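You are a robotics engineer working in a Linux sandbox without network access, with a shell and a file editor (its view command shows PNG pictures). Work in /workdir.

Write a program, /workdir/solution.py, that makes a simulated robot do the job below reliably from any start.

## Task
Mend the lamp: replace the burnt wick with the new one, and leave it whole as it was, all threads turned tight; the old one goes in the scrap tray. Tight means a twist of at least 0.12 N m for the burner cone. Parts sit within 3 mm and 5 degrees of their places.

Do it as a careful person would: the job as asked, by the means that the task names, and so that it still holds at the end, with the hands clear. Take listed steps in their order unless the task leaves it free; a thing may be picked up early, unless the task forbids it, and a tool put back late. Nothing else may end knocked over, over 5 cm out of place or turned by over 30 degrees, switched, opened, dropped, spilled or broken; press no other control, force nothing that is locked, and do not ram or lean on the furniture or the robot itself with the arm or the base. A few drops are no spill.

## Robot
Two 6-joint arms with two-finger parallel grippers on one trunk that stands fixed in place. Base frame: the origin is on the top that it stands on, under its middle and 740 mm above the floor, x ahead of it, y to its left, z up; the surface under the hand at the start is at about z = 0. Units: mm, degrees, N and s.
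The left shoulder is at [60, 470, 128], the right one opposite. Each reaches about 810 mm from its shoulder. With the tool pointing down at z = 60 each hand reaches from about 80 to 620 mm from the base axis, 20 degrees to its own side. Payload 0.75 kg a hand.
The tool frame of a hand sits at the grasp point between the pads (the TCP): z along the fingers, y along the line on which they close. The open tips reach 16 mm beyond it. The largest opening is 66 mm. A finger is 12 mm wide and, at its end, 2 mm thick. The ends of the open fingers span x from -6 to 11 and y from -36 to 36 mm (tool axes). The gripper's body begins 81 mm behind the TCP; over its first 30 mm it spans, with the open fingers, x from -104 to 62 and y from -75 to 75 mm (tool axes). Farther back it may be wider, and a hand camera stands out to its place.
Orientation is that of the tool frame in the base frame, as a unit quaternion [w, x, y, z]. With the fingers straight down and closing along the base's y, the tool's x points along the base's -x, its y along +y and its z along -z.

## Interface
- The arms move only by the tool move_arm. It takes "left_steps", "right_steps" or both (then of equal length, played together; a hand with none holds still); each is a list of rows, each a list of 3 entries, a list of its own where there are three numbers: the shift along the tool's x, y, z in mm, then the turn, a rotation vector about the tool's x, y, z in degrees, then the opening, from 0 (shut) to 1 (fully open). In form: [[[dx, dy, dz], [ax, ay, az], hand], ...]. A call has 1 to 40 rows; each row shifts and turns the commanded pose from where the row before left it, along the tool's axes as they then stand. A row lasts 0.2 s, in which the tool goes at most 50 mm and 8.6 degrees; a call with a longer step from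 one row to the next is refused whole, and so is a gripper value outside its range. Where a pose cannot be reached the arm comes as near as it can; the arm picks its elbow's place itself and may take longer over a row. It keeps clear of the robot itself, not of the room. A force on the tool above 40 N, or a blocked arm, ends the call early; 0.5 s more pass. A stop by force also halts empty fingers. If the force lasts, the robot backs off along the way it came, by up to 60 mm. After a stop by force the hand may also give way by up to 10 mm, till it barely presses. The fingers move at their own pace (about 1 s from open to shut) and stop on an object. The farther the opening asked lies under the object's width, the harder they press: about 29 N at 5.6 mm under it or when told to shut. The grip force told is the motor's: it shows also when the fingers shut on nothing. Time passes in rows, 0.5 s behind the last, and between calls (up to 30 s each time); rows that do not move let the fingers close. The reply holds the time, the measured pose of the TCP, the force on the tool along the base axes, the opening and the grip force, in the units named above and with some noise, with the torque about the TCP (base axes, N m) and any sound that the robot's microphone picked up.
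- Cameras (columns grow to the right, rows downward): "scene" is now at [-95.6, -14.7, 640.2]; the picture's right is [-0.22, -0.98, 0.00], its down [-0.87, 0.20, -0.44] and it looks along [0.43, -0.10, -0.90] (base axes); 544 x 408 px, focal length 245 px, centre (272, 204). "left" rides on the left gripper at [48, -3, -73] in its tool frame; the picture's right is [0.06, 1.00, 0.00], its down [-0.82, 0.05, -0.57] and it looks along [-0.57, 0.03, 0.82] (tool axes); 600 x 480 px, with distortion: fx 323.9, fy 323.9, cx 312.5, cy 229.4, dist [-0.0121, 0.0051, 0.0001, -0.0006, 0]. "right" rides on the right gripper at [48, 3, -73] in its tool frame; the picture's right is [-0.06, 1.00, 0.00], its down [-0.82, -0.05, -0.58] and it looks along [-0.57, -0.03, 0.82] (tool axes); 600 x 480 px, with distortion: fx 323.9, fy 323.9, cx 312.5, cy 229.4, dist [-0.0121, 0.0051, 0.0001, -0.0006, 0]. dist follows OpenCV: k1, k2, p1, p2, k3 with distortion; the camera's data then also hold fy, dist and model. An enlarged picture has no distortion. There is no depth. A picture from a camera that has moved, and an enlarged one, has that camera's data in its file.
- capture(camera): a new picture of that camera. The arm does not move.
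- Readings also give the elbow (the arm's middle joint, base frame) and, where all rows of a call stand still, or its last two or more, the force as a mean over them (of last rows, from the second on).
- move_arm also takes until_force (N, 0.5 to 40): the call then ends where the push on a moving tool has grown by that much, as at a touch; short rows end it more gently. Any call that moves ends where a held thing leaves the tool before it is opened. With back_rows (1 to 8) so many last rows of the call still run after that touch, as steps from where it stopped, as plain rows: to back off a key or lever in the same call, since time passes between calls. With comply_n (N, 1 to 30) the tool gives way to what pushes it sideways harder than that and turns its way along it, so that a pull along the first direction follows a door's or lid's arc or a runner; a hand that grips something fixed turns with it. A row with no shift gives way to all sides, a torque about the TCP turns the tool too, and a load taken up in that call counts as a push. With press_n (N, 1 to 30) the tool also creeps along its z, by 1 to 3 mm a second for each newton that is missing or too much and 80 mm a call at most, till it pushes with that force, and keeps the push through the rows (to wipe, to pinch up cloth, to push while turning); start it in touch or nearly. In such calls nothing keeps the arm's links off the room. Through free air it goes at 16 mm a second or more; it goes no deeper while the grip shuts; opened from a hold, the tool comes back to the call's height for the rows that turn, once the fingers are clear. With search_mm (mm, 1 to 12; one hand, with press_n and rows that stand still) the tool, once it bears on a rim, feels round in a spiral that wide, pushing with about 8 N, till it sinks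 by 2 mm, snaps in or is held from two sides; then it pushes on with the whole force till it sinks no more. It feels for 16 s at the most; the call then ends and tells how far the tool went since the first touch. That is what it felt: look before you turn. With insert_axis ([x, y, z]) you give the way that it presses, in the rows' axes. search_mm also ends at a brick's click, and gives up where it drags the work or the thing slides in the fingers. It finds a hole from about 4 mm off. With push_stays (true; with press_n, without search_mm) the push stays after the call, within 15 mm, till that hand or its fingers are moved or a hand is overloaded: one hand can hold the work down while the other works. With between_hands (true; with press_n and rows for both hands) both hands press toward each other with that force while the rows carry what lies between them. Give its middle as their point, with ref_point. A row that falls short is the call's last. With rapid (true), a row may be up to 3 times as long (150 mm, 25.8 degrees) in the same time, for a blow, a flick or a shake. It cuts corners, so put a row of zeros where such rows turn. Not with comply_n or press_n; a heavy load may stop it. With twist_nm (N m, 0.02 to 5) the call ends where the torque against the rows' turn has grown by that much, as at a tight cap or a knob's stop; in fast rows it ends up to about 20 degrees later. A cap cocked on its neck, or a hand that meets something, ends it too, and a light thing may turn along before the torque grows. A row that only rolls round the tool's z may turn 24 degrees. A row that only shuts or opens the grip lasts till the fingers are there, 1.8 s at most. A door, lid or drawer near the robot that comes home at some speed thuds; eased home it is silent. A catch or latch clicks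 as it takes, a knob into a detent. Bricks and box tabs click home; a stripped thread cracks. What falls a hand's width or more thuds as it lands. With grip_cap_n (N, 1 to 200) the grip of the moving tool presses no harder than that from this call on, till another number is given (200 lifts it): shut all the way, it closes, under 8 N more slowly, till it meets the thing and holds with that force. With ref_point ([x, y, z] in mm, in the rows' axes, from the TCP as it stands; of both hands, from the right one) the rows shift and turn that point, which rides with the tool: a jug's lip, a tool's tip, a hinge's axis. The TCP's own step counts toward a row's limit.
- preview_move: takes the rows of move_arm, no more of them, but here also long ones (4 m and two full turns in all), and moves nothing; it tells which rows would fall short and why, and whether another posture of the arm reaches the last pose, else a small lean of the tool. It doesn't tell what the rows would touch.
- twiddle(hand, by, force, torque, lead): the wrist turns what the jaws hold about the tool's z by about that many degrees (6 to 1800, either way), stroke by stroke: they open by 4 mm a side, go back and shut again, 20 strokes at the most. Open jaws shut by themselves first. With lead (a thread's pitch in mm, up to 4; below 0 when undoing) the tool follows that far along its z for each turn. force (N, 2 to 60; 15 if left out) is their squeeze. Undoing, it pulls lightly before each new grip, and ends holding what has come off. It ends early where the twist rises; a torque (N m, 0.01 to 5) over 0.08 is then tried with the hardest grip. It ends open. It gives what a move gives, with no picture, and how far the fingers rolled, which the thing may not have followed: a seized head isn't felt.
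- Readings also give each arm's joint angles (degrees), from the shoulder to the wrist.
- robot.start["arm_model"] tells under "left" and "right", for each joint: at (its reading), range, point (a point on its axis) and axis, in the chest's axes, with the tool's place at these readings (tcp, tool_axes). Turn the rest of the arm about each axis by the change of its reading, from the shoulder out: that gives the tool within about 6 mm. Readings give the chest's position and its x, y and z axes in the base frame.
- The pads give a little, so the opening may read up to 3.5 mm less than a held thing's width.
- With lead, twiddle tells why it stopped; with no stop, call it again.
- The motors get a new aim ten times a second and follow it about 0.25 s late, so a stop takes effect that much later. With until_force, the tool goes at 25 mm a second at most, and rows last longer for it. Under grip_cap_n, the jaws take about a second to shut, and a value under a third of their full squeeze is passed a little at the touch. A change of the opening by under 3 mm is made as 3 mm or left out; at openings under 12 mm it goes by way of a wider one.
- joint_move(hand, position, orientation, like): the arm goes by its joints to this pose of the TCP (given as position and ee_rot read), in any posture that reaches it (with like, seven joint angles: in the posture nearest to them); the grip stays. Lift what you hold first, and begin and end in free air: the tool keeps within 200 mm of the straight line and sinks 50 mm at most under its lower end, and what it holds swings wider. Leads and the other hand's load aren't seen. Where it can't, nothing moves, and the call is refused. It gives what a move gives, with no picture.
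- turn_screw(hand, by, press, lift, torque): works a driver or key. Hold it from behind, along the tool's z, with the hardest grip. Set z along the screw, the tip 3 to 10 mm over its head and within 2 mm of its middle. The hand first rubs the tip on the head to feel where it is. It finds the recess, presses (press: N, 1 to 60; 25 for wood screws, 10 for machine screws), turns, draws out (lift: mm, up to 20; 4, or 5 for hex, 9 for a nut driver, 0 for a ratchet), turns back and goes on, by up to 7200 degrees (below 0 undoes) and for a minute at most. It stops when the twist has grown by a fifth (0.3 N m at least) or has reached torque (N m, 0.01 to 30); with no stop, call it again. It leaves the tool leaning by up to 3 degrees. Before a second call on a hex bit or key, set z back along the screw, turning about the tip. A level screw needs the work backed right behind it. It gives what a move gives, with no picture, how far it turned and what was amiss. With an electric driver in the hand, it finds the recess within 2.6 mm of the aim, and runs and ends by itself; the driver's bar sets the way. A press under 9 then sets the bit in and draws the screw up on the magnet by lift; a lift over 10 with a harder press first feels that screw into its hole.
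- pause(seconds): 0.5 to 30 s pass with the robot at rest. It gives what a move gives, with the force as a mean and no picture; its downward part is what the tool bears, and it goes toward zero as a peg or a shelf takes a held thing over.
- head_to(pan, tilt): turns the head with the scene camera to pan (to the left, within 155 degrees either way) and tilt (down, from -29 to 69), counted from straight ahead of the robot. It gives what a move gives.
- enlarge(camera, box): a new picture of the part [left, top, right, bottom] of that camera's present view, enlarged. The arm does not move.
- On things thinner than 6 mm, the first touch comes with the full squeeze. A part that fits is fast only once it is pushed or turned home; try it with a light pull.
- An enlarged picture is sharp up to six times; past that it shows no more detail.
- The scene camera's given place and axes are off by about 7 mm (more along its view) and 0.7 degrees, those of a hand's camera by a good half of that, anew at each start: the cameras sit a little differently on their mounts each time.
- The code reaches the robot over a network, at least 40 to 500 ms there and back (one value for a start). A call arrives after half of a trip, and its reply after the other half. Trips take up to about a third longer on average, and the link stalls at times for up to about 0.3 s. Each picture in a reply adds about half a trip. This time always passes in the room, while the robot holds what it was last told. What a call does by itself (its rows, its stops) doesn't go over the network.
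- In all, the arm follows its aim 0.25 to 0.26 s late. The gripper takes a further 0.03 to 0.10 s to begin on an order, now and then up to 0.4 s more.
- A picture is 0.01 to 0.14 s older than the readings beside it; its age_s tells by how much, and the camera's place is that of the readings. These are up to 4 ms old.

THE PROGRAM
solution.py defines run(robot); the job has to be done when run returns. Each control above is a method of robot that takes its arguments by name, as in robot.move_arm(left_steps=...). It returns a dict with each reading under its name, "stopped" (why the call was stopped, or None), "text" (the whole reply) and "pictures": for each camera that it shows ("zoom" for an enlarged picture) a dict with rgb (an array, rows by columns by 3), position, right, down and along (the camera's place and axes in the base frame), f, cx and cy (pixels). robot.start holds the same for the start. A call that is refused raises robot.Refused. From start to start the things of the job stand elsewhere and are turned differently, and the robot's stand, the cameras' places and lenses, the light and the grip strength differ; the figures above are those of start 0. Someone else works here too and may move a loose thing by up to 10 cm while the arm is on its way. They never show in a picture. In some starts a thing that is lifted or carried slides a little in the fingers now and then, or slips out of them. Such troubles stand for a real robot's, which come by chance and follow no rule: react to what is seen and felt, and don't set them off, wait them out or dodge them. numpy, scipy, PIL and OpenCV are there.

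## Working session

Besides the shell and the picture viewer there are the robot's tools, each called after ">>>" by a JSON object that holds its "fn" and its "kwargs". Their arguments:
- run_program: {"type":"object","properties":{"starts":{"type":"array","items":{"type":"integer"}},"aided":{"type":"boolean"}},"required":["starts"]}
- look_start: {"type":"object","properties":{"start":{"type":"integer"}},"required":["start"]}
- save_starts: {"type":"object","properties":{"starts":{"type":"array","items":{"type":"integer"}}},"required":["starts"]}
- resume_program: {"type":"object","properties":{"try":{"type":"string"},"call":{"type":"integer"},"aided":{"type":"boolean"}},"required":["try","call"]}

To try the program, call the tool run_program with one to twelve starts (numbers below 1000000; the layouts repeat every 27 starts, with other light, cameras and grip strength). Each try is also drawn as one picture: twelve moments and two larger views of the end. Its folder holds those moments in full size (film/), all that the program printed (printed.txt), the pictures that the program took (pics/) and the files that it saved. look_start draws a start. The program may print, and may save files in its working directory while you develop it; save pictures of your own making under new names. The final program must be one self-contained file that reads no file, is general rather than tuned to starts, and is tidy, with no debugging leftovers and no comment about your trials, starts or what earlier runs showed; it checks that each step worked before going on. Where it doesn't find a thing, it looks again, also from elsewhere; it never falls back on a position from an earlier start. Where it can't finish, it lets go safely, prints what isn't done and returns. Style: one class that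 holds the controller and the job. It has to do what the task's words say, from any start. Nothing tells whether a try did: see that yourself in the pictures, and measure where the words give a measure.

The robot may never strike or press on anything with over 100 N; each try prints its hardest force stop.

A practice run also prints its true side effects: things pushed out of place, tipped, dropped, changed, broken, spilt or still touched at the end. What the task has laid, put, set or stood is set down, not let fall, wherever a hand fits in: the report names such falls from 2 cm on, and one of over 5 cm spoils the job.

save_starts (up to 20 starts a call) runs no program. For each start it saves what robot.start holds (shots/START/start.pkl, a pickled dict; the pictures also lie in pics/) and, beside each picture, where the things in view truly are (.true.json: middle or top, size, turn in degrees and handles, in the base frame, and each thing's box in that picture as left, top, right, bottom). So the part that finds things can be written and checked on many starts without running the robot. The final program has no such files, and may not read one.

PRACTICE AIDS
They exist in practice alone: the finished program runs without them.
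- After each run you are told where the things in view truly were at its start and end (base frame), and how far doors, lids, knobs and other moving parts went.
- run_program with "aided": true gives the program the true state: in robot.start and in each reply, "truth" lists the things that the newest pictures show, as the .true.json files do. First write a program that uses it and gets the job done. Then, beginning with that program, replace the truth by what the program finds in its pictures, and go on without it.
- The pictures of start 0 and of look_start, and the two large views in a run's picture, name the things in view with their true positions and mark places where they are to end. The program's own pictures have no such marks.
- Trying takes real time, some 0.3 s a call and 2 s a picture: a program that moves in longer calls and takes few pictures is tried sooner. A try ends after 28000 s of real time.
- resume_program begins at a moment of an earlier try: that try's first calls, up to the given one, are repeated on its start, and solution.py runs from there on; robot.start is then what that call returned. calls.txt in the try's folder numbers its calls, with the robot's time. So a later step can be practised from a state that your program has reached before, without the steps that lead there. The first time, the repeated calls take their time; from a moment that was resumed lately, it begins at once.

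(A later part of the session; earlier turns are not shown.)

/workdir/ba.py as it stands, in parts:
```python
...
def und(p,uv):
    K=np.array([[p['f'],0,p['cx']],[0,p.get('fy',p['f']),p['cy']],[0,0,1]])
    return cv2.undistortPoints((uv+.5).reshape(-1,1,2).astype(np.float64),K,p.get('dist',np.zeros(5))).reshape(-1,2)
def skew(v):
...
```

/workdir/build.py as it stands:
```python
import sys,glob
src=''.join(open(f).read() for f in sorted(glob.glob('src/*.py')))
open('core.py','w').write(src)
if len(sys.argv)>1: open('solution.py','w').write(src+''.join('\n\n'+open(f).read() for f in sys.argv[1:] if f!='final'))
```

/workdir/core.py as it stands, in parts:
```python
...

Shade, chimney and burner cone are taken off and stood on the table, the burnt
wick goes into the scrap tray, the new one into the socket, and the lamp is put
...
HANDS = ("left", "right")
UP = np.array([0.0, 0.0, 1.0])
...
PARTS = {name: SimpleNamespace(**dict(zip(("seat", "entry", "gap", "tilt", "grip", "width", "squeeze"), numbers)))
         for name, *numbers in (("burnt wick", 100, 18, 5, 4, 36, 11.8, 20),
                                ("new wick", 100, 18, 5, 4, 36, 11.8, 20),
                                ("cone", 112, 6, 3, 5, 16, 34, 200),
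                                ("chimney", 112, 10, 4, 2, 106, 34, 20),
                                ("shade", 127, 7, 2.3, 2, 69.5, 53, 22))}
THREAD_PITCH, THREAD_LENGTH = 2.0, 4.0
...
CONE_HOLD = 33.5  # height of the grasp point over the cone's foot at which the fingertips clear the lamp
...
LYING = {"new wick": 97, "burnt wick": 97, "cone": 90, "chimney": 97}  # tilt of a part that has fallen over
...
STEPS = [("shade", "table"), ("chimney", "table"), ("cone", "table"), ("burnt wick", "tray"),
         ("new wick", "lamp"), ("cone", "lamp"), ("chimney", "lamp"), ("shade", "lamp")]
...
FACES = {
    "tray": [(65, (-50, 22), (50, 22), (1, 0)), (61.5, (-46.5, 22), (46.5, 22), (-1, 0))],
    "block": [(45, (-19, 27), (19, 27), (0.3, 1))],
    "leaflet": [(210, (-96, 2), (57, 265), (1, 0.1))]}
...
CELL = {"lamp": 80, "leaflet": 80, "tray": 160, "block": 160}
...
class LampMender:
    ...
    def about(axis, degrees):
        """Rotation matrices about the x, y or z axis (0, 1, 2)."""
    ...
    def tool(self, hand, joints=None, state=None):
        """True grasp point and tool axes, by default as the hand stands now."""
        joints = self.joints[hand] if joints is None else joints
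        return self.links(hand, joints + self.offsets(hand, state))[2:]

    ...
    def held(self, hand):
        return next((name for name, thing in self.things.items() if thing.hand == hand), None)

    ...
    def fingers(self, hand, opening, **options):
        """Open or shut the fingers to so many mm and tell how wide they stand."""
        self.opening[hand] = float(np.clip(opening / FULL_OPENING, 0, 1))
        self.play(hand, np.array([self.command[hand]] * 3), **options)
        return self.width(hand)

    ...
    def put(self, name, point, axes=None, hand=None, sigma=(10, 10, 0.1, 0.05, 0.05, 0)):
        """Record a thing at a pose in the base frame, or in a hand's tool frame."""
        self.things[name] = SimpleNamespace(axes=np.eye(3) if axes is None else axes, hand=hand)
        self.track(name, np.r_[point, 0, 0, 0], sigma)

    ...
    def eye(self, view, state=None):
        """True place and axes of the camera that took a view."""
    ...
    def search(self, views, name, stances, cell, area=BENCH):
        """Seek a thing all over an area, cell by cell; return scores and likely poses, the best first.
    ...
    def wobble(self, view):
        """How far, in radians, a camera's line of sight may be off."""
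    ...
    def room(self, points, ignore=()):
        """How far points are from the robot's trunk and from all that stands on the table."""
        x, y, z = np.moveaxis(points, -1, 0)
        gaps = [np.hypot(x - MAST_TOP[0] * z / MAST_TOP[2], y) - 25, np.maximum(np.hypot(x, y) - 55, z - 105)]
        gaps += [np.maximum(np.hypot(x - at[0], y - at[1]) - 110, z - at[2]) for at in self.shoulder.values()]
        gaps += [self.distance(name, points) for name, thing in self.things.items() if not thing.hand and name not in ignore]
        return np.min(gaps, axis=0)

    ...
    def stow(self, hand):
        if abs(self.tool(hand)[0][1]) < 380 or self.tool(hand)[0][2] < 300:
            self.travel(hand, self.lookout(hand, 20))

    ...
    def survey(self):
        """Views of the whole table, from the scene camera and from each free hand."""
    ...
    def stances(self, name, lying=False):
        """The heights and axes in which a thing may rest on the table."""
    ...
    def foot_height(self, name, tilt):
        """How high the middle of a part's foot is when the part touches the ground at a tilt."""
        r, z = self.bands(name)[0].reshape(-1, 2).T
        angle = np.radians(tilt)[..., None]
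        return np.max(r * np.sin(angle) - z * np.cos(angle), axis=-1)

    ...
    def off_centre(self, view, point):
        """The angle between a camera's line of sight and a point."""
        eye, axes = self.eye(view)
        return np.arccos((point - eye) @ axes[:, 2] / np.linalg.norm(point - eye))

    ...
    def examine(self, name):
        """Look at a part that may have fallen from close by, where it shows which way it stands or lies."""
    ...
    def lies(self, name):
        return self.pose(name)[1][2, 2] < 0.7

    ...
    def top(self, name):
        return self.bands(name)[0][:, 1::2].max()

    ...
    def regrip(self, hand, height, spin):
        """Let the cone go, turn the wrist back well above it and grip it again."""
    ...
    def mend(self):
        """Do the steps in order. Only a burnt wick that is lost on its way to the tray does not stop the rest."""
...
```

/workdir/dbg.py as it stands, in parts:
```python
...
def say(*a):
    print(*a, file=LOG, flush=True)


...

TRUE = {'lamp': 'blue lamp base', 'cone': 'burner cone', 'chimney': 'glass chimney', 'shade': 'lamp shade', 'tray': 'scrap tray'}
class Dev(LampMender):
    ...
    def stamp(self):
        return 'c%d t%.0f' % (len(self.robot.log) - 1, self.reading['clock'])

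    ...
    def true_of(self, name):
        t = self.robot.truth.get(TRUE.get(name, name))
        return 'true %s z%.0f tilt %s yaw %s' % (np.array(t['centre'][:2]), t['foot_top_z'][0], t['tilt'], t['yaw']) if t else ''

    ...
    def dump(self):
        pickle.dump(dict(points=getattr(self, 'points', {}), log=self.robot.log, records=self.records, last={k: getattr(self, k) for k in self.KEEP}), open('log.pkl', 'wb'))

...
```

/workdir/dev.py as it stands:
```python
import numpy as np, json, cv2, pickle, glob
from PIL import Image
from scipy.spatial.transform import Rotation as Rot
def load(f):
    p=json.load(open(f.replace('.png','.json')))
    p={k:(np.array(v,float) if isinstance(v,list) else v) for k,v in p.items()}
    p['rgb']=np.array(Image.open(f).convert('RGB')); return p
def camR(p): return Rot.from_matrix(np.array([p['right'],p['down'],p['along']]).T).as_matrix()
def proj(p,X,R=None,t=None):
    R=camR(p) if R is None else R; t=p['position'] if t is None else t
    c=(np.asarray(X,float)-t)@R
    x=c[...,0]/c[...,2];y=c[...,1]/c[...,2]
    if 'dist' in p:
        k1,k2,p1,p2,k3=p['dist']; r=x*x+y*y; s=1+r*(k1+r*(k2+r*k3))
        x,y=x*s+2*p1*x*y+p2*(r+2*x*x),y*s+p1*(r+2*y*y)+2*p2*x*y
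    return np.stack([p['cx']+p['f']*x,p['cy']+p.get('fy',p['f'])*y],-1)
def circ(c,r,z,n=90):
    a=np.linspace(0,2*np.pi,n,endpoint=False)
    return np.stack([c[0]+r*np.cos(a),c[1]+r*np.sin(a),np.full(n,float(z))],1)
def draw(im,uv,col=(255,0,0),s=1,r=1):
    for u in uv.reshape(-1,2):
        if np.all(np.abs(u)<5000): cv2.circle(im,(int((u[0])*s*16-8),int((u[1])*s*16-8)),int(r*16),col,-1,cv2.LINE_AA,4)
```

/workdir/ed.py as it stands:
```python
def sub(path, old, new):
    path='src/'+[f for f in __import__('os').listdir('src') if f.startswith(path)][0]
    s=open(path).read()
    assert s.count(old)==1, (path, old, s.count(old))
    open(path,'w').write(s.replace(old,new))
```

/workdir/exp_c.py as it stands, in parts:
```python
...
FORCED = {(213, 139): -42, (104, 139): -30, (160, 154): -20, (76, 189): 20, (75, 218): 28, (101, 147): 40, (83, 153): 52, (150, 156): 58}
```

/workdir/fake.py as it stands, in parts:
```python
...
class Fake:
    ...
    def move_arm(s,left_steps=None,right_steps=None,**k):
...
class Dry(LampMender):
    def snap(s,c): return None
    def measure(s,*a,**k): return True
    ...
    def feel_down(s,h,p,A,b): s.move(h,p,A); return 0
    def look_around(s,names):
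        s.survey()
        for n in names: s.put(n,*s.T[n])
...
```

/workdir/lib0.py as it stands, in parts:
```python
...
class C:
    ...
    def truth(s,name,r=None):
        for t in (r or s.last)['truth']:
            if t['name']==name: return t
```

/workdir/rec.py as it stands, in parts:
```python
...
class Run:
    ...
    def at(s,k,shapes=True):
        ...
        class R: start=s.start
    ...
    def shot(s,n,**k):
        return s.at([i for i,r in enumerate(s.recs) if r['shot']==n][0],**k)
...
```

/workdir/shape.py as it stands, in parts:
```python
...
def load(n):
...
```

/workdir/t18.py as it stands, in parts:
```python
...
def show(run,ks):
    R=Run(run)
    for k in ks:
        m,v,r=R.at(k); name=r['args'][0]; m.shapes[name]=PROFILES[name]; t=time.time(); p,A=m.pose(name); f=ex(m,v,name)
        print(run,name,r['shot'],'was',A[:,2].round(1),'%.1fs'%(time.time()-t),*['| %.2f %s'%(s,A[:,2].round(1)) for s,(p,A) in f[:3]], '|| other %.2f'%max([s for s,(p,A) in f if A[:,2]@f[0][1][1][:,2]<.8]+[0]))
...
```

```bash
cd /workdir && grep -H "inhand" runs/02[3-8]_*/log.txt runs/031_*/log.txt | sed -e 's/\[ */[/g; s/  */ /g' | python3 -c "
import sys,re,numpy as np,collections
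D=collections.defaultdict(list)
for l in sys.stdin:
    m=re.search(r'measure (.*?) (ok|NO) .*? d\[(.*?)\]',l)
    d=np.array(m.group(3).split(),float); D[m.group(1)].append(d[2])
    if abs(d[2])>3.5 or abs(d[0])>4: print(l.split('/')[1],m.group(1),m.group(2),d,re.search(r'rot \[.*?\]',l).group(0))
for k,v in D.items(): print(k,len(v),np.percentile(v,[0,5,50,95,100]).round(1))
" | tail -40; grep -h EXAMINE runs/028_*/log.txt | sed 's/array//g' | grep cone | sed 's/.*true/true/' | sort -u | tr '\n' ';'; grep -H "the held thing" runs/0[23]*/log.txt | grep -v "^runs/028" | cut -c6-75
```

```text
023_start2 chimney ok [ 0.1 -0.1  4.7] rot [0.1 -0.1]
023_start24 chimney ok [ 5.7  0.1 -1.7] rot [0. 2.9]
023_start3 shade ok [ 1.1 -0.   6.1] rot [-0.1 0.9]
023_start4 new wick ok [ 0.9 -0.3 -4.1] rot [-0.3 0.7]
024_start13 new wick ok [-5.4 -0.3  2. ] rot [-0.1 -6.4]
024_start14 shade ok [-1.   0.3 -4.4] rot [-0.3 0.2]
024_start16 new wick ok [-2.9  0.  12.8] rot [-0.1 0.9]
024_start16 chimney ok [ 0.  -0.1  5.7] rot [0. 0.2]
024_start16 chimney ok [ 1.  -0.   5.9] rot [0. 0.8]
024_start17 shade ok [ 0.3 -0.   4.9] rot [0.1 -0.1]
024_start17 cone ok [-5.8  0.1  0.3] rot [-0.6 -5. ]
024_start19 new wick ok [-2.2  0.2  7.1] rot [0.1 0.1]
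024_start6 new wick ok [-2.2 -0.   5.4] rot [-0.2 -0.5]
025_start47 chimney ok [-2.5  0.1  4.1] rot [-0.1 -1.2]
026_start54 burnt wick ok [ 1.1 -0.   5.1] rot [0.1 1.9]
026_start54 shade ok [ 0.6 -0.   5. ] rot [0. -0.]
026_start69 new wick ok [-1.4  0.1  5.2] rot [0.2 1.4]
026_start74 chimney ok [-2.1 -0.  11.1] rot [0. -0.5]
027_start74 cone ok [-4.8 -0.2  7.7] rot [-0.1 -5.7]
027_start74 cone ok [10.   0.3 -9. ] rot [0.3 0.8]
027_start74 cone ok [-0.2 -0.1 -4.1] rot [0.4 -1.8]
027_start74 cone ok [-1.2  0.   6.8] rot [0.6 -2.1]
027_start74 cone ok [-4.3 -0.   2.7] rot [0.6 -4.8]
027_start74 cone ok [3.4 0.  6.2] rot [0.6 -3.2]
027_start74 cone ok [ -1.4   0.  -10.3] rot [0.1 -2.7]
028_start11 new wick ok [-1.9 -0.1  5.4] rot [0.1 -0.7]
031_start0 chimney ok [1.3 0.  6.9] rot [-0. 0.6]
031_start104 burnt wick ok [-2.9 -0.7  3.6] rot [-0.7 -2.2]
031_start3 new wick ok [-1.8 -0.   5.5] rot [0.3 1.3]
031_start3 cone ok [-4.6  0.1  0.6] rot [-0. -7.5]
031_start4 new wick ok [ -1.5   0.1 -12.4] rot [-0. -0.4]
shade 215 [-4.4 -0.4  0.   0.4  6.1]
chimney 161 [-1.7 -0.4  0.   3.2 11.1]
cone 179 [-10.3  -0.9  -0.2   2.7   7.7]
burnt wick 97 [-0.8 -0.5  0.   1.2  5.1]
new wick 103 [-12.4  -2.2   1.    5.   12.8]
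true [  9. 288.] z0 tilt 0 yaw -76.0;true [135.  39.] z0 tilt 180 yaw -63.0;true [178.  16.] z0 tilt 0 yaw -17.0;true [196. 278.] z-7 tilt 90 yaw 15.0;true [232. 125.] z-4 tilt 89 yaw -169.0;true [76. 14.] z0 tilt 0 yaw -51.0;021_start1/log.txt:   !! call 48 move_arm | stopped in row 8 (left han
023_start3/log.txt:   !! call 308 move_arm | stopped in row 8 (left ha
024_start17/log.txt:   !! call 322 move_arm | stopped in row 8 (left h
024_start18/log.txt:   !! call 361 move_arm | stopped in row 8 (left h
025_start35/log.txt:   !! call 365 move_arm | stopped in row 7 (left h
026_start69/log.txt:   !! call 62 move_arm | stopped in row 8 (left ha
026_start69/log.txt:   !! call 395 move_arm | stopped in row 7 (left h
027_start54/log.txt:   !! call 30 move_arm | stopped in row 7 (left ha
027_start74/log.txt:   !! call 278 move_arm | stopped in row 7 (right 
031_start17/log.txt:   !! call 252 move_arm | stopped in row 18 (left 
```

```bash
cd /workdir && cat > t23.py <<'E'
from rec import *
r=Run('031_start17'); ims=[]
for n in (47,48,50,51,52,45):
    m,v,_=r.shot(n); ims.append(cv2.resize(v.rgb,(520,416)))
from PIL import Image
Image.fromarray(np.vstack([np.hstack(ims[:3]),np.hstack(ims[3:])])).save('v.png')
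E
python3 t23.py
```

```text
(no output)
```

View /workdir/v.png

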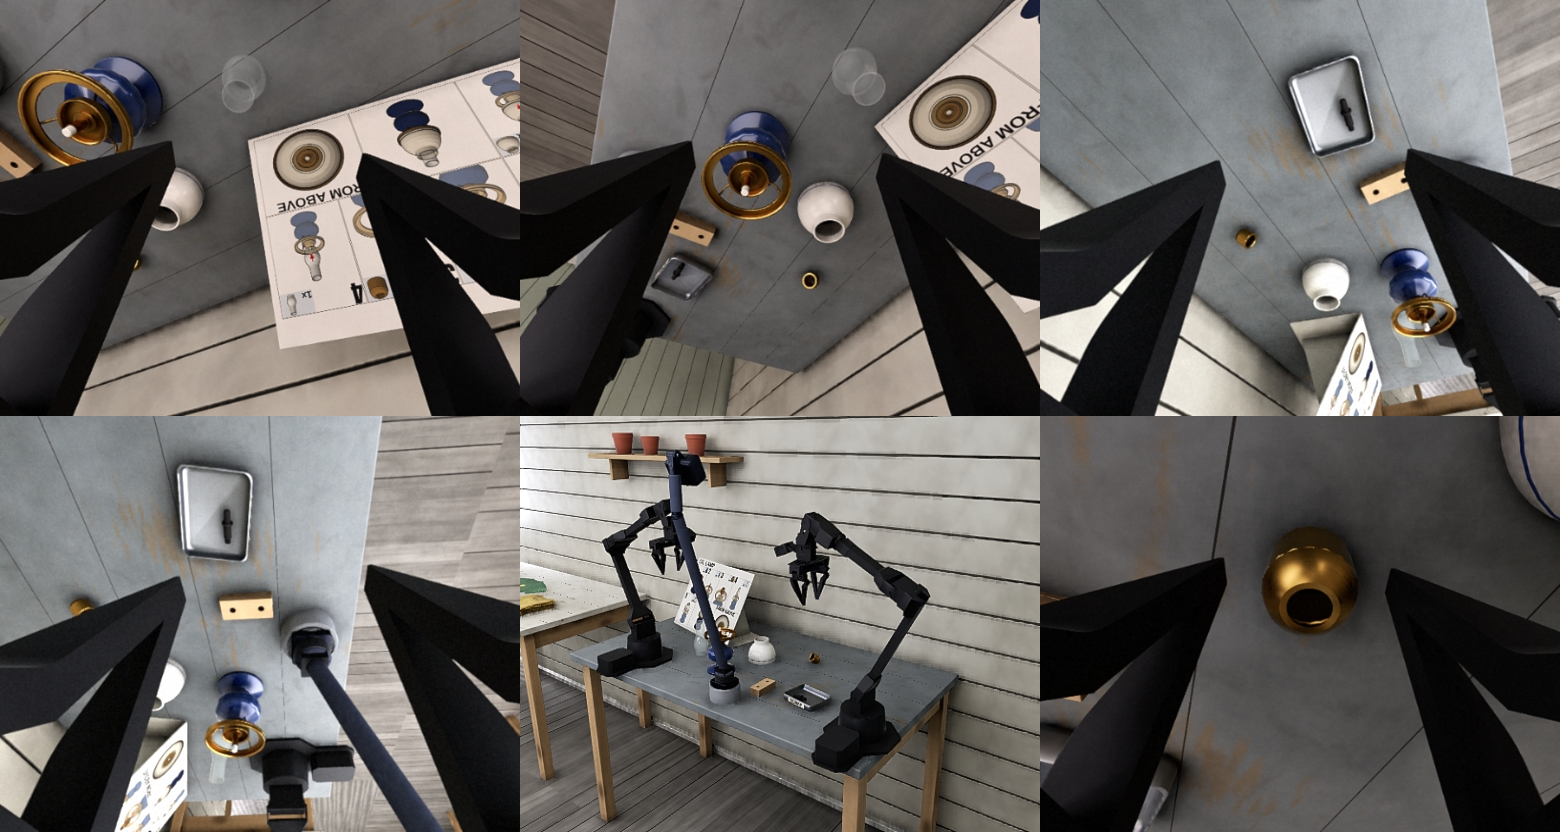

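```bash
cd /workdir && for f in runs/028_*/log.txt; do grep -B5 EXAMINE $f | grep "search\|EXAMINE" | sed 's/np.float64//g; s/array//g; s/\.0//g' | awk '/search/{match($0,/\(\([0-9.]+/); printf "%s ", substr($0,RSTART+2,RLENGTH-2)} /EXAMINE/{print}' | sed -e 's/\[ */[/g; s/  */ /g' ; done | cut -c1-150 | sort -u | head -40
```

```text
0.18 0.56 EXAMINE new wick (([174.6, 80.6, 0. ]), ([0.9, -0.3, -0.1])) true [175. 88.] z-5 tilt 97 yaw -110
0.21 0.57 0.2 EXAMINE cone (([198.6, 271.7, 0. ]), ([0.3, -1. , 0. ])) true [196. 278.] z-7 tilt 90 yaw 15
0.21 0.57 EXAMINE new wick (([70.4, 51.2, 0. ]), ([-1. , 0.1, -0.1])) true [69. 46.] z-6 tilt 97 yaw -78
0.25 0.53 EXAMINE new wick (([48.7, 64.5, 0. ]), ([-0.9, -0.4, -0.1])) true [49. 65.] z-7 tilt 97 yaw 104
0.26 0.62 EXAMINE new wick (([77. , 162.1, 0. ]), ([-0.7, 0.7, -0.1])) true [83. 164.] z-7 tilt 97 yaw 49
0.26 0.64 EXAMINE new wick (([82.1, 176.2, 0. ]), ([-0.3, 0.9, -0.1])) true [81. 180.] z-6 tilt 97 yaw -159
0.27 0.56 EXAMINE new wick (([161.2, -101.1, 0. ]), ([-0.7, -0.7, -0.1])) true [161. -106.] z-4 tilt 97 yaw 20
0.28 0.29 EXAMINE new wick False true [69. 46.] z-6 tilt 97 yaw -78
0.29 0.61 EXAMINE new wick (([251. , 14.1, 0. ]), ([-0.1, 1. , -0.1])) true [250. 16.] z-6 tilt 97 yaw 2
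0.36 0.5 0.21 EXAMINE cone (([229.6, 119.8, 0. ]), ([0.2, -1. , -0. ])) true [232. 125.] z-4 tilt 89 yaw -169
0.49 0.36 0.59 EXAMINE cone (([128.7, 46.1, 0. ]), ([0., -0., -1.])) true [135. 39.] z0 tilt 180 yaw -63
0.58 0.32 EXAMINE new wick (([115. , -105.1, 0. ]), ([0., -0., 1.])) true [127. -105.] z0 tilt 0 yaw -43
0.61 0.34 0.27 EXAMINE cone (([79. , 11.9, 0. ]), ([0., -0., 1.])) true [76. 14.] z0 tilt 0 yaw -51
0.64 0.3 0.32 EXAMINE cone (([174. , 17.1, 0. ]), ([-0., 0., 1.])) true [178. 16.] z0 tilt 0 yaw -17
0.69 0.29 0.36 EXAMINE cone (([13. , 284.3, 0. ]), ([-0., -0., 1.])) true [9. 288.] z0 tilt 0 yaw -76
```

```bash
cd /workdir && cat > e4.py <<'E'
from ed import sub
sub('a','("cone", 112, 6, 3, 5, 16, 34, 200)','("cone", 112, 6, 3, 5, 17, 34, 200)')
sub('a',"CONE_HOLD = 33.5  # height of the grasp point over the cone's foot at which the fingertips clear the lamp\n",
 "TURNING_HEIGHT = 145.5  # of the grasp point on the seated cone; lower down the fingertips would meet the lamp\n")
sub('a','''LYING = {"new wick": 97, "burnt wick": 97, "cone": 90, "chimney": 97}  # tilt of a part that has fallen over
''','''LYING = {"new wick": 97, "burnt wick": 97, "cone": 90, "chimney": 97}  # tilt of a part that has fallen over
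CONE_TILTS = (125, 180)  # the cone may also come to rest on its dome
''')
sub('e','''        if name == "cone" and np.all(axes[..., 2] @ own_axes[:, 2] < -0.99):
            return point - CONE_HOLD * axes[..., 2]
''','''        if name == "cone" and point[2] > 100:
            return point - (TURNING_HEIGHT - point[2]) * axes[..., 2]
''')
sub('e','(PARTS["cone"].seat + CONE_HOLD + height)','(TURNING_HEIGHT + height)')
sub('e','''            self.regrip(hand, min(THREAD_PITCH * turned / 360, THREAD_LENGTH), high)
''','''            self.regrip(hand, 0, high)
''')
sub('e','''    def stances(self, name, lying=False):
        """The heights and axes in which a thing may rest on the table."""
        if name in FACES:
            yaws = range(-140, -39, 10) if name == "leaflet" else range(0, 180, 12)
            return [(0, self.about(2, yaw)) for yaw in yaws]
        if lying:
            return [(self.foot_height(name, LYING[name]), self.about(2, yaw) @ self.about(1, LYING[name]))
                    for yaw in range(0, 360, 20)]
        return [(0, np.eye(3))]
''','''    def stances(self, name, tilt=0):
        """The heights and axes in which a thing may rest on the table at a tilt."""
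        if name in FACES:
            yaws = range(-140, -39, 10) if name == "leaflet" else range(0, 180, 12)
            return [(0, self.about(2, yaw)) for yaw in yaws]
        yaws = range(0, 360, 20) if tilt % 180 else [0]
        return [(self.foot_height(name, tilt), self.about(2, yaw) @ self.about(1, tilt)) for yaw in yaws]
''')
sub('e','''    def find(self, name, views):
        """Seek a thing in views, rather upright than lying, and keep its pose; tell whether it was found."""
        found = self.search(views, name, self.stances(name), CELL.get(name, 120))
        if name in LYING and (not found or found[0][0] < 0.8):
            found += self.search(views, name, self.stances(name, True), 160)
        score, pose = max(found, key=lambda each: each[0] + 0.12 * each[1][1][2, 2], default=(0, None))
        if score < 0.6:
            return False
        self.put(name, *pose, sigma=(25, 25, 0.1, 0.05, 0.05, 5))
        for view in sorted(views, key=lambda view: self.off_centre(view, pose[0] + 50 * UP)):
            self.measure(view, name, 6 + view.focal[0] * self.wobble(view), loose=(0,) * 6, least=0.45)
        return True
''','''    def likely_poses(self, name, views, least, sure):
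        """Where views may show a thing, the best first: rather upright than lying, and not inside another thing."""
        found = self.search(views, name, self.stances(name), CELL.get(name, 120))
        if name in LYING and (not found or found[0][0] < sure):
            found += self.search(views, name, self.stances(name, LYING[name]), 160)
        found.sort(key=lambda each: -each[0] - 0.12 * each[1][1][2, 2])
        return [pose for score, pose in found if score > least and (name not in PARTS or self.room(pose[0] + 10 * UP) > -15)]

    def find(self, name, views):
        """Seek a thing in views and keep its pose; tell whether it was found."""
        poses = self.likely_poses(name, views, 0.6, 0.8)
        if poses:
            self.put(name, *poses[0], sigma=(25, 25, 0.1, 0.05, 0.05, 5))
            for view in sorted(views, key=lambda view: self.off_centre(view, poses[0][0] + 50 * UP)):
                self.measure(view, name, 6 + view.focal[0] * self.wobble(view), loose=(0,) * 6, least=0.45)
        return bool(poses)

    def find_fallen(self, name, views):
        """Like find, for a part that may have fallen: the likeliest spots are looked at from close by."""
        tried = []
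        for pose in self.likely_poses(name, views, 0.5, np.inf):
            self.put(name, *pose)
            if len(tried) < 6 and all(np.linalg.norm(self.middle(name) - spot) > 35 for spot in tried):
                tried.append(self.middle(name))
                if self.examine(name):
                    return True
            self.things.pop(name, None)
        return False
''')
sub('e','''    def look_around(self, names):
        """Find things, looking again from other places if one does not show."""
        views, reaches = self.survey(), [400, 320]
        for name in names:
            while not self.find(name, views):
''','''    def look_around(self, names, fallen=False):
        """Find things, looking again from other places if one does not show."""
        views, reaches = self.survey(), [400, 320]
        for name in names:
            while not (self.find_fallen if fallen else self.find)(name, views):
''')
sub('e','''                    if not self.held(hand):
                        for inward in (50, 85):
''','''                    self.stow(hand)
                for hand in HANDS:
                    if not self.held(hand):
                        for inward in (50, 85):
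''')
sub('e','''        """Look at a part that may have fallen from close by, where it shows which way it stands or lies."""
        middle, reach = self.middle(name), self.top(name) / 2 + 20
''','''        """Look from close by for a part, and at which way it stands or lies; tell whether it is there."""
        middle, reach = self.middle(name), self.top(name) / 2 + 30
''')
sub('e','''        if hand:
            view, area = self.snap(hand), [(at - reach, at + reach) for at in middle[:2]]
            found = self.search([view], name, self.stances(name), reach / 2, area)
            found += self.search([view], name, self.stances(name, True), 2 * reach / 3, area)
            if name == "cone":
                found += self.search([view], name, [(self.top(name), self.about(1, 180))], reach / 3, area)
            score, pose = max(found, key=lambda each: each[0], default=(0, None))
            if score < 0.3:
                raise LookupError(name, "is not where it was")
            self.put(name, *pose, sigma=(10, 10, 0.1, 0.05, 0.05, 5))
            self.measure(view, name, 10, loose=(0,) * 6)
''','''        if not hand:
            return False
        view, area, found = self.snap(hand), [(at - reach, at + reach) for at in middle[:2]], []
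        for tilt in (0, LYING[name], *CONE_TILTS * (name == "cone")):
            found += self.search([view], name, self.stances(name, tilt), reach / (2 if tilt % 180 else 3), area)
        score, pose = max(found, key=lambda each: each[0], default=(0, None))
        if score < (0.3 if name == "chimney" else 0.42):
            return False
        self.put(name, *pose, sigma=(10, 10, 0.1, 0.05, 0.05, 5))
        return self.measure(view, name, 10, loose=(0,) * 6)
''')
sub('e','''for lying in (True, False) for height, axes in self.stances(name, lying)]''','''for tilt in (LYING[name], 0) for height, axes in self.stances(name, tilt)]''')
sub('e','''                    self.look_around([name])
                    if name in LYING:
                        self.examine(name)
''','''                    self.look_around([name], name in LYING)
''')
sub('e','''        for _ in range(10):
            try:''','''        for _ in range(14):
            try:''')
E
python3 e4.py && python3 build.py && sed -i 's/def look_around(s,names):/def look_around(s,names,fallen=False):/' fake.py && cat > t24.py <<'E'
"""Rank of the true spot among the candidates in recorded surveys for a lost part."""
from rec import *
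import sys,time
TRUE={'cone':'burner cone','chimney':'glass chimney'}
for n in sys.argv[1:]:
    r=Run(n); R=r.recs
    for k,x in enumerate(R):
        if x['what']=='snap' and x['camera']=='scene' and x['shot']>8 and k+1<len(R) and R[k+1]['what']=='measure' and R[k+1]['args'][0] in LYING:
            name=R[k+1]['args'][0]; m,vs,_=r.at(k); views=[vs]; j=k-1
            while R[j]['what']=='snap' and len(views)<6: views.insert(0,r.at(j)[1]); j-=1
            t=R[k+1]['truth'].get(TRUE.get(name,name)); t0=time.time(); tried=[]
            for pose in m.likely_poses(name,views,0.5,np.inf):
                m.put(name,*pose)
                if all(np.linalg.norm(m.middle(name)-s)>35 for s in tried): tried.append(m.middle(name))
                del m.things[name]
            d=[np.linalg.norm(s[:2]-t['centre'][:2]) for s in tried]
            print(n,name,'tilt',t['tilt'],'n',len(d),'rank',[(i,int(e)) for i,e in enumerate(d) if e<45],'%.0fs'%(time.time()-t0),flush=True)
E
export OMP_NUM_THREADS=1; (python3 t24.py 031_start17 027_start74 $(ls runs | grep ^028 | head -5) > o1.txt 2>&1 & python3 t24.py $(ls runs | grep ^028 | tail -7) > o2.txt 2>&1; wait; cat o1.txt o2.txt)
```

```text
031_start17 cone tilt 125 n 11 rank [(1, 2), (4, 43)] 33s
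031_start17 cone tilt 125 n 12 rank [(0, 13), (5, 40)] 32s
027_start74 cone tilt 90 n 7 rank [(0, 6)] 27s
028_start11 cone tilt 0 n 8 rank [(0, 6)] 25s
028_start15 cone tilt 90 n 8 rank [(0, 4)] 22s
028_start17 cone tilt 0 n 12 rank [(0, 10)] 34s
028_start18 new wick tilt 97 n 16 rank [(0, 6)] 27s
028_start2 new wick tilt 97 n 12 rank [(0, 14)] 18s
028_start23 new wick tilt 97 n 14 rank [(0, 10)] 27s
028_start25 new wick tilt 0 n 9 rank [(0, 8)] 26s
028_start25 cone tilt 89 n 12 rank [(0, 21), (1, 28)] 32s
028_start26 new wick tilt 97 n 14 rank [(0, 0), (6, 38), (7, 38)] 24s
028_start5 cone tilt 180 n 3 rank [(0, 3)] 21s
028_start5 cone tilt 0 n 7 rank [(0, 20)] 29s
028_start7 new wick tilt 97 n 7 rank [(0, 1)] 28s
028_start74 new wick tilt 97 n 13 rank [(0, 1), (4, 44), (5, 44)] 20s
028_start9 new wick tilt 97 n 10 rank [(1, 19)] 15s
028_start9 new wick tilt 97 n 12 rank [(0, 10)] 16s
```

```bash
cd /workdir && cp -r src src_032 && cat > exp_d.py <<'E'
class Dropper(Dev):
    def bring(self, name, place):
        self.step = name, place
        return super().bring(name, place)

    def squeeze(self, hand, name):
        super().squeeze(hand, name)
        self.level = self.tool(hand)[0][2] + self.rng.uniform(35, 90)

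    def follow(self, hand, path, *a, **k):
        name = self.held(hand)
        if name and self.step in self.todo and self.step[0] == name:
            rows = np.flatnonzero(self.tool(hand, np.array(path))[0][:, 2] > self.level)
            if len(rows):
                self.todo.remove(self.step)
                super().follow(hand, path[:rows[0] + 1], *a, rest=0)
                say('  DROP', name, 'at', self.tool(hand)[0]); print('DROP', *self.step)
                self.robot.move_arm(**{hand + '_steps': [[[0, 0, 0], [0, 0, 0], (PARTS[name].width + 8) / 66]] * 3})
                self.fingers(hand, 0)
        return super().follow(hand, path, *a, **k)

    def examine(self, name):
        r = super().examine(name)
        say('  EXAMINE', name, r, name in self.things and (self.middle(name), self.pose(name)[1][:, 2]), self.true_of(name)); return r


def run(robot):
    m = Dropper(robot)
    m.rng = np.random.default_rng(int(robot.start['pictures']['scene']['rgb'].sum()))
    m.todo = [STEPS[k] for k in FORCED[tuple(int(round(v)) for v in m.robot.truth['blue lamp base']['centre'][:2])]]
    try:
        m.mend()
        print('finished', m.stamp())
    except Exception as e:
        say(traceback.format_exc()); print('FAILED', m.stamp(), repr(e))
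    finally:
        m.dump()
E
cat > mkf.py <<'E'
from fake import *
F={}
for a in sys.argv[2:]:
    n,ks=a.split(':')
    for c in ('scene','left','right'):
        for t in json.load(open(f'shots/{int(n)%27}/pics/000_{c}.true.json'))['things']:
            if t['name']=='blue lamp base': F[tuple(int(round(v)) for v in t['centre'][:2])]=[int(k) for k in ks]
open('forced.py','w').write('FORCED = %r\n'%F); print(len(F))
E
python3 mkf.py x 0:56 2:56 3:46 5:46 7:56 9:45 14:25 19:26 21:35 23:36 25:27 17:57 && python3 build.py dbg.py forced.py exp_d.py
```

```text
12
```

>>> {"fn": "run_program", "kwargs": {"starts": [0,2,3,5,7,9,14,19,21,23,25,17], "aided": true}}

```text
start 0: the program ran to its end; ended at 749 s after 413 calls; force stops 0; side effects: none; picture: runs/032_start0/film.png
truly, at the start (base frame, mm): blue lamp base middle [213.0, 139.0, 67.0], turned -74.0 degrees; new wick middle [212.0, -83.0, 26.0], turned 77.0 degrees; glass chimney middle [213.0, 139.0, 175.0], turned -74.0 degrees; lamp shade middle [213.0, 139.0, 165.0], turned -74.0 degrees; scrap tray top [31.0, -156.0, 4.0], turned -64.0 degrees; leaflet middle [300.0, 490.0, 133.0], turned -70.0 degrees
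truly, at the end (base frame, mm): blue lamp base middle [212.0, 140.0, 67.0], turned -74.0 degrees; glass chimney middle [401.0, 297.0, 27.0], turned 14.0 degrees; lamp shade middle [35.0, 179.0, 38.0], turned -114.0 degrees; burner cone middle [212.0, 140.0, 128.0], turned 171.0 degrees; burnt wick middle [50.0, -149.0, 12.0], turned 1.0 degrees; scrap tray top [31.0, -156.0, 4.0], turned -64.0 degrees; leaflet middle [300.0, 490.0, 133.0], turned -70.0 degrees
DROP cone lamp
The cone has slipped out of the fingers
DROP chimney lamp
The chimney has slipped out of the fingers
Trouble: no hand can get at the chimney
Not done: chimney to the lamp, shade to the lamp
finished c413 t749

start 2: the program ran to its end; ended at 1002 s after 605 calls; force stops 0; side effects: none; picture: runs/032_start2/film.png
truly, at the start (base frame, mm): blue lamp base middle [104.0, 139.0, 67.0], turned -147.0 degrees; new wick middle [262.0, -55.0, 26.0], turned 27.0 degrees; glass chimney middle [104.0, 139.0, 175.0], turned -147.0 degrees; lamp shade middle [104.0, 139.0, 165.0], turned -147.0 degrees; scrap tray top [40.0, -208.0, 4.0], turned -119.0 degrees; leaflet middle [454.0, 420.0, 133.0], turned -97.0 degrees
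truly, at the end (base frame, mm): blue lamp base middle [101.0, 144.0, 67.0], turned -159.0 degrees; new wick middle [101.0, 144.0, 126.0], turned 7.0 degrees; glass chimney middle [101.0, 145.0, 175.0], turned -155.0 degrees; lamp shade middle [101.0, 145.0, 165.0], turned -155.0 degrees; burner cone middle [101.0, 144.0, 128.0], turned 149.0 degrees; burnt wick middle [44.0, -191.0, 12.0], turned 164.0 degrees; scrap tray top [40.0, -209.0, 4.0], turned -119.0 degrees; leaflet middle [454.0, 420.0, 133.0], turned -97.0 degrees; scrap tray middle [40.0, -209.0, 11.0], turned -119.0 degrees
DROP cone lamp
The cone has slipped out of the fingers
DROP chimney lamp
The chimney has slipped out of the fingers
The lamp is mended and the burnt wick is in the tray.
finished c605 t1002

start 3: the program ran to its end; ended at 889 s after 434 calls; force stops 0; side effects: none; picture: runs/032_start3/film.png
truly, at the start (base frame, mm): blue lamp base middle [160.0, 154.0, 67.0], turned -29.0 degrees; new wick middle [121.0, -37.0, 26.0], turned 77.0 degrees; glass chimney middle [160.0, 154.0, 175.0], turned -29.0 degrees; lamp shade middle [160.0, 154.0, 165.0], turned -29.0 degrees; scrap tray top [195.0, -222.0, 4.0], turned -101.0 degrees; leaflet middle [457.0, 319.0, 133.0], turned -102.0 degrees; scrap tray middle [195.0, -222.0, 11.0], turned -101.0 degrees
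truly, at the end (base frame, mm): blue lamp base middle [160.0, 160.0, 67.0], turned -28.0 degrees; glass chimney middle [219.0, 407.0, 26.0], turned 19.0 degrees; lamp shade middle [13.0, 245.0, 38.0], turned -54.0 degrees; burner cone middle [160.0, 160.0, 128.0], turned -176.0 degrees; burnt wick middle [191.0, -210.0, 12.0], turned 21.0 degrees; scrap tray top [195.0, -222.0, 4.0], turned -101.0 degrees; leaflet middle [457.0, 319.0, 133.0], turned -102.0 degrees; scrap tray middle [195.0, -222.0, 11.0], turned -101.0 degrees
DROP new wick lamp
The new wick has slipped out of the fingers
DROP chimney lamp
The chimney has slipped out of the fingers
Trouble: no hand can get at the chimney
Not done: chimney to the lamp, shade to the lamp
finished c434 t889

start 5: the program ran to its end; ended at 1000 s after 505 calls; force stops 0; side effects: none; picture: runs/032_start5/film.png
truly, at the start (base frame, mm): blue lamp base middle [76.0, 189.0, 67.0], turned -109.0 degrees; new wick middle [263.0, 3.0, 26.0], turned -47.0 degrees; glass chimney middle [76.0, 189.0, 175.0], turned -109.0 degrees; lamp shade middle [76.0, 189.0, 165.0], turned -109.0 degrees; scrap tray top [241.0, -202.0, 4.0], turned -98.0 degrees; leaflet middle [380.0, 457.0, 133.0], turned -85.0 degrees; scrap tray middle [241.0, -202.0, 11.0], turned -98.0 degrees
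truly, at the end (base frame, mm): blue lamp base middle [77.0, 196.0, 67.0], turned -107.0 degrees; new wick middle [77.0, 196.0, 126.0], turned -69.0 degrees; glass chimney middle [201.0, 411.0, 26.0], turned 16.0 degrees; lamp shade middle [307.0, 119.0, 38.0], turned -77.0 degrees; burner cone middle [77.0, 196.0, 128.0], turned 96.0 degrees; burnt wick middle [241.0, -199.0, 12.0], turned 155.0 degrees; scrap tray top [241.0, -202.0, 4.0], turned -98.0 degrees; leaflet middle [380.0, 457.0, 133.0], turned -85.0 degrees; scrap tray middle [241.0, -202.0, 11.0], turned -98.0 degrees
DROP new wick lamp
The new wick has slipped out of the fingers
DROP chimney lamp
The chimney has slipped out of the fingers
Trouble: no hand can get at the chimney
Not done: chimney to the lamp, shade to the lamp
finished c505 t999

start 7: the program ran to its end; ended at 1127 s after 603 calls; force stops 0; side effects: none; picture: runs/032_start7/film.png
truly, at the start (base frame, mm): blue lamp base middle [75.0, 218.0, 67.0], turned -164.0 degrees; new wick middle [106.0, 54.0, 26.0], turned 117.0 degrees; glass chimney middle [75.0, 218.0, 175.0], turned -164.0 degrees; lamp shade middle [75.0, 218.0, 165.0], turned -164.0 degrees; scrap tray top [128.0, -160.0, 4.0], turned 84.0 degrees; leaflet middle [373.0, 464.0, 133.0], turned -102.0 degrees
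truly, at the end (base frame, mm): blue lamp base middle [76.0, 220.0, 67.0], turned -166.0 degrees; new wick middle [76.0, 220.0, 126.0], turned 104.0 degrees; glass chimney middle [76.0, 221.0, 175.0], turned -175.0 degrees; lamp shade middle [74.0, 220.0, 165.0], turned -171.0 degrees; burner cone middle [76.0, 220.0, 128.0], turned -69.0 degrees; burnt wick middle [117.0, -141.0, 12.0], turned -152.0 degrees; scrap tray top [128.0, -160.0, 4.0], turned 84.0 degrees; leaflet middle [373.0, 464.0, 133.0], turned -102.0 degrees; scrap tray middle [128.0, -160.0, 11.0], turned 84.0 degrees
DROP cone lamp
The cone has slipped out of the fingers
The cone is not where it was
DROP chimney lamp
The chimney has slipped out of the fingers
The lamp is mended and the burnt wick is in the tray.
finished c603 t1127

start 9: the program ran to its end; ended at 1424 s after 719 calls; force stops 0; side effects: none; picture: runs/032_start9/film.png
truly, at the start (base frame, mm): blue lamp base middle [101.0, 147.0, 67.0], turned -35.0 degrees; new wick middle [137.0, -14.0, 26.0], turned -173.0 degrees; glass chimney middle [101.0, 147.0, 175.0], turned -35.0 degrees; lamp shade middle [101.0, 147.0, 165.0], turned -35.0 degrees; scrap tray top [181.0, -161.0, 4.0], turned -126.0 degrees; leaflet middle [354.0, 469.0, 133.0], turned -100.0 degrees
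truly, at the end (base frame, mm): blue lamp base middle [98.0, 151.0, 67.0], turned -38.0 degrees; new wick middle [98.0, 150.0, 126.0], turned -55.0 degrees; glass chimney middle [99.0, 151.0, 175.0], turned -44.0 degrees; lamp shade middle [98.0, 152.0, 165.0], turned -35.0 degrees; burner cone middle [98.0, 151.0, 128.0], turned -152.0 degrees; burnt wick middle [181.0, -142.0, 12.0], turned 18.0 degrees; scrap tray top [181.0, -161.0, 4.0], turned -126.0 degrees; leaflet middle [354.0, 469.0, 133.0], turned -100.0 degrees; scrap tray middle [181.0, -161.0, 11.0], turned -126.0 degrees
DROP new wick lamp
The new wick has slipped out of the fingers
DROP cone lamp
The cone has slipped out of the fingers
The cone has slipped out of the fingers
The lamp or something else has stopped the left hand
The lamp is mended and the burnt wick is in the tray.
finished c719 t1424

start 14: the program ran to its end; ended at 767 s after 384 calls; force stops 0; side effects: none; picture: runs/032_start14/film.png
truly, at the start (base frame, mm): blue lamp base middle [83.0, 153.0, 67.0], turned -85.0 degrees; new wick middle [206.0, 50.0, 26.0], turned 154.0 degrees; glass chimney middle [83.0, 153.0, 175.0], turned -85.0 degrees; lamp shade middle [83.0, 153.0, 165.0], turned -85.0 degrees; scrap tray top [230.0, -193.0, 4.0], turned -122.0 degrees; leaflet middle [421.0, 439.0, 133.0], turned -93.0 degrees; scrap tray middle [230.0, -193.0, 11.0], turned -122.0 degrees
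truly, at the end (base frame, mm): blue lamp base middle [80.0, 159.0, 67.0], turned -69.0 degrees; new wick middle [80.0, 159.0, 126.0], turned 132.0 degrees; glass chimney middle [223.0, 261.0, 63.0], turned -54.0 degrees; lamp shade middle [304.0, 122.0, 38.0], turned -55.0 degrees; burner cone middle [462.0, 201.0, 17.0], turned -128.0 degrees; burnt wick middle [237.0, -170.0, 12.0], turned 16.0 degrees; scrap tray top [230.0, -193.0, 4.0], turned -122.0 degrees; leaflet middle [421.0, 439.0, 133.0], turned -93.0 degrees; scrap tray middle [230.0, -193.0, 11.0], turned -122.0 degrees
DROP cone table
The cone has slipped out of the fingers
DROP cone lamp
The cone has slipped out of the fingers
Trouble: no hand can get at the cone
Not done: cone to the lamp, chimney to the lamp, shade to the lamp
finished c384 t766

start 19: the program ran to its end; ended at 1099 s after 466 calls; force stops 12, the hardest at 43 N; side effects: none; picture: runs/032_start19/film.png
truly, at the start (base frame, mm): blue lamp base middle [138.0, 105.0, 67.0], turned -51.0 degrees; new wick middle [272.0, 1.0, 26.0], turned -12.0 degrees; glass chimney middle [138.0, 105.0, 175.0], turned -51.0 degrees; lamp shade middle [138.0, 105.0, 165.0], turned -51.0 degrees; scrap tray top [212.0, -215.0, 4.0], turned -125.0 degrees; leaflet middle [332.0, 464.0, 133.0], turned -77.0 degrees; scrap tray middle [212.0, -215.0, 11.0], turned -125.0 degrees
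truly, at the end (base frame, mm): blue lamp base middle [139.0, 105.0, 67.0], turned -51.0 degrees; new wick middle [272.0, 1.0, 26.0], turned -12.0 degrees; glass chimney middle [25.0, 242.0, 63.0], turned -77.0 degrees; lamp shade middle [326.0, 118.0, 38.0], turned -36.0 degrees; burner cone middle [164.0, 123.0, 135.0], turned 9.0 degrees; burnt wick middle [139.0, 106.0, 126.0], turned -51.0 degrees; scrap tray top [212.0, -215.0, 4.0], turned -125.0 degrees; leaflet middle [332.0, 464.0, 133.0], turned -77.0 degrees; scrap tray middle [212.0, -215.0, 11.0], turned -125.0 degrees
DROP cone table
The cone has slipped out of the fingers
The lamp or something else has stopped the left hand
The lamp or something else has stopped the left hand
The lamp or something else has stopped the left hand
The lamp or something else has stopped the left hand
The lamp or something else has stopped the left hand
The lamp or something else has stopped the left hand
The lamp or something else has stopped the left hand
The lamp or something else has stopped the left hand
The lamp or something else has stopped the left hand
The lamp or something else has stopped the left hand
The lamp or something else has stopped the left hand
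The lamp or something else has stopped the left hand
The lamp or something else has stopped the left hand
Trouble: the cone could not be brought to the table
Not done: cone to the table, burnt wick to the tray, new wick to the lamp, cone to the lamp, chimney to the lamp, shade to the lamp
finished c466 t1099

start 21: the program ran to its end; ended at 884 s after 532 calls; force stops 0; side effects: none; picture: runs/032_start21/film.png
truly, at the start (base frame, mm): blue lamp base middle [121.0, 164.0, 67.0], turned -72.0 degrees; new wick middle [233.0, 49.0, 26.0], turned 55.0 degrees; glass chimney middle [121.0, 164.0, 175.0], turned -72.0 degrees; lamp shade middle [121.0, 164.0, 165.0], turned -72.0 degrees; scrap tray top [5.0, -155.0, 4.0], turned -116.0 degrees; leaflet middle [327.0, 481.0, 133.0], turned -86.0 degrees
truly, at the end (base frame, mm): blue lamp base middle [119.0, 168.0, 67.0], turned -74.0 degrees; new wick middle [120.0, 168.0, 126.0], turned 34.0 degrees; glass chimney middle [119.0, 168.0, 175.0], turned -78.0 degrees; lamp shade middle [118.0, 167.0, 165.0], turned -63.0 degrees; burner cone middle [119.0, 168.0, 128.0], turned 65.0 degrees; burnt wick middle [22.0, -148.0, 12.0], turned 152.0 degrees; scrap tray top [5.0, -155.0, 4.0], turned -116.0 degrees; leaflet middle [327.0, 481.0, 133.0], turned -86.0 degrees
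DROP burnt wick tray
The burnt wick has slipped out of the fingers
DROP cone lamp
The cone has slipped out of the fingers
The lamp is mended and the burnt wick is in the tray.
finished c532 t884

start 23: the program ran to its end; ended at 1199 s after 581 calls; force stops 0; side effects: lamp wick old was dropped, not set down; picture: runs/032_start23/film.png
truly, at the start (base frame, mm): blue lamp base middle [229.0, 91.0, 67.0], turned -35.0 degrees; new wick middle [114.0, 136.0, 26.0], turned -9.0 degrees; glass chimney middle [229.0, 91.0, 175.0], turned -35.0 degrees; lamp shade middle [229.0, 91.0, 165.0], turned -35.0 degrees; burner cone middle [229.0, 91.0, 128.0], turned -35.0 degrees; scrap tray top [245.0, -206.0, 4.0], turned -103.0 degrees; leaflet middle [350.0, 428.0, 133.0], turned -91.0 degrees; scrap tray middle [245.0, -206.0, 11.0], turned -103.0 degrees
truly, at the end (base frame, mm): blue lamp base middle [229.0, 91.0, 67.0], turned -35.0 degrees; new wick middle [114.0, 136.0, 26.0], turned -9.0 degrees; glass chimney middle [388.0, 121.0, 63.0], turned -38.0 degrees; lamp shade middle [26.0, 223.0, 38.0], turned 160.0 degrees; burner cone middle [165.0, 241.0, 16.0], turned -6.0 degrees; burnt wick middle [233.0, 72.0, 127.0], turned 3.0 degrees; scrap tray top [245.0, -206.0, 4.0], turned -103.0 degrees; leaflet middle [350.0, 428.0, 133.0], turned -91.0 degrees; scrap tray middle [245.0, -206.0, 11.0], turned -103.0 degrees
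DROP burnt wick tray
The burnt wick has slipped out of the fingers
The burnt wick has been missed by the fingers
The burnt wick has been missed by the fingers
The burnt wick has been missed by the fingers
The burnt wick has been missed by the fingers
The burnt wick has been missed by the fingers
The burnt wick has been missed by the fingers
The burnt wick has been missed by the fingers
The burnt wick has been missed by the fingers
The burnt wick has been missed by the fingers
The burnt wick has been missed by the fingers
The burnt wick has been missed by the fingers
The burnt wick has been missed by the fingers
The burnt wick has been missed by the fingers
Trouble: the burnt wick could not be brought to the tray
Not done: burnt wick to the tray, new wick to the lamp, cone to the lamp, chimney to the lamp, shade to the lamp
finished c581 t1199

start 25: the program ran to its end; ended at 646 s after 284 calls; force stops 0; side effects: none; picture: runs/032_start25/film.png
truly, at the start (base frame, mm): blue lamp base middle [168.0, 216.0, 67.0], turned -101.0 degrees; new wick middle [125.0, -105.0, 26.0], turned -44.0 degrees; glass chimney middle [168.0, 216.0, 175.0], turned -101.0 degrees; lamp shade middle [168.0, 216.0, 165.0], turned -101.0 degrees; scrap tray top [65.0, -239.0, 4.0], turned -110.0 degrees; leaflet middle [396.0, 444.0, 133.0], turned -77.0 degrees
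truly, at the end (base frame, mm): blue lamp base middle [162.0, 220.0, 67.0], turned -81.0 degrees; new wick middle [125.0, -105.0, 26.0], turned -44.0 degrees; glass chimney middle [21.0, 158.0, 63.0], turned -125.0 degrees; lamp shade middle [322.0, 137.0, 38.0], turned -86.0 degrees; burner cone middle [160.0, 38.0, 16.0], turned 49.0 degrees; burnt wick middle [62.0, -219.0, 12.0], turned 158.0 degrees; scrap tray top [65.0, -239.0, 4.0], turned -110.0 degrees; leaflet middle [396.0, 444.0, 133.0], turned -77.0 degrees; scrap tray middle [65.0, -239.0, 11.0], turned -110.0 degrees
DROP cone table
The cone has slipped out of the fingers
Trouble: no hand can get at the new wick
Not done: new wick to the lamp, cone to the lamp, chimney to the lamp, shade to the lamp
finished c284 t646

start 17: the program ran to its end; ended at 1283 s after 657 calls; force stops 0; side effects: none; picture: runs/032_start17/film.png
truly, at the start (base frame, mm): blue lamp base middle [150.0, 156.0, 67.0], turned -91.0 degrees; new wick middle [113.0, -13.0, 26.0], turned 31.0 degrees; glass chimney middle [150.0, 156.0, 175.0], turned -91.0 degrees; lamp shade middle [150.0, 156.0, 165.0], turned -91.0 degrees; scrap tray top [139.0, -228.0, 4.0], turned -100.0 degrees; leaflet middle [442.0, 455.0, 133.0], turned -103.0 degrees; scrap tray middle [139.0, -228.0, 11.0], turned -100.0 degrees
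truly, at the end (base frame, mm): blue lamp base middle [149.0, 158.0, 67.0], turned -93.0 degrees; new wick middle [149.0, 158.0, 126.0], turned 53.0 degrees; glass chimney middle [150.0, 158.0, 175.0], turned -85.0 degrees; lamp shade middle [150.0, 159.0, 165.0], turned -26.0 degrees; burner cone middle [149.0, 158.0, 128.0], turned 128.0 degrees; burnt wick middle [137.0, -207.0, 12.0], turned 139.0 degrees; scrap tray top [139.0, -228.0, 4.0], turned -100.0 degrees; leaflet middle [442.0, 455.0, 133.0], turned -103.0 degrees; scrap tray middle [139.0, -228.0, 11.0], turned -100.0 degrees
DROP cone lamp
The cone has slipped out of the fingers
The cone is not where it was
DROP shade lamp
The shade has slipped out of the fingers
The lamp is mended and the burnt wick is in the tray.
finished c657 t1283
```

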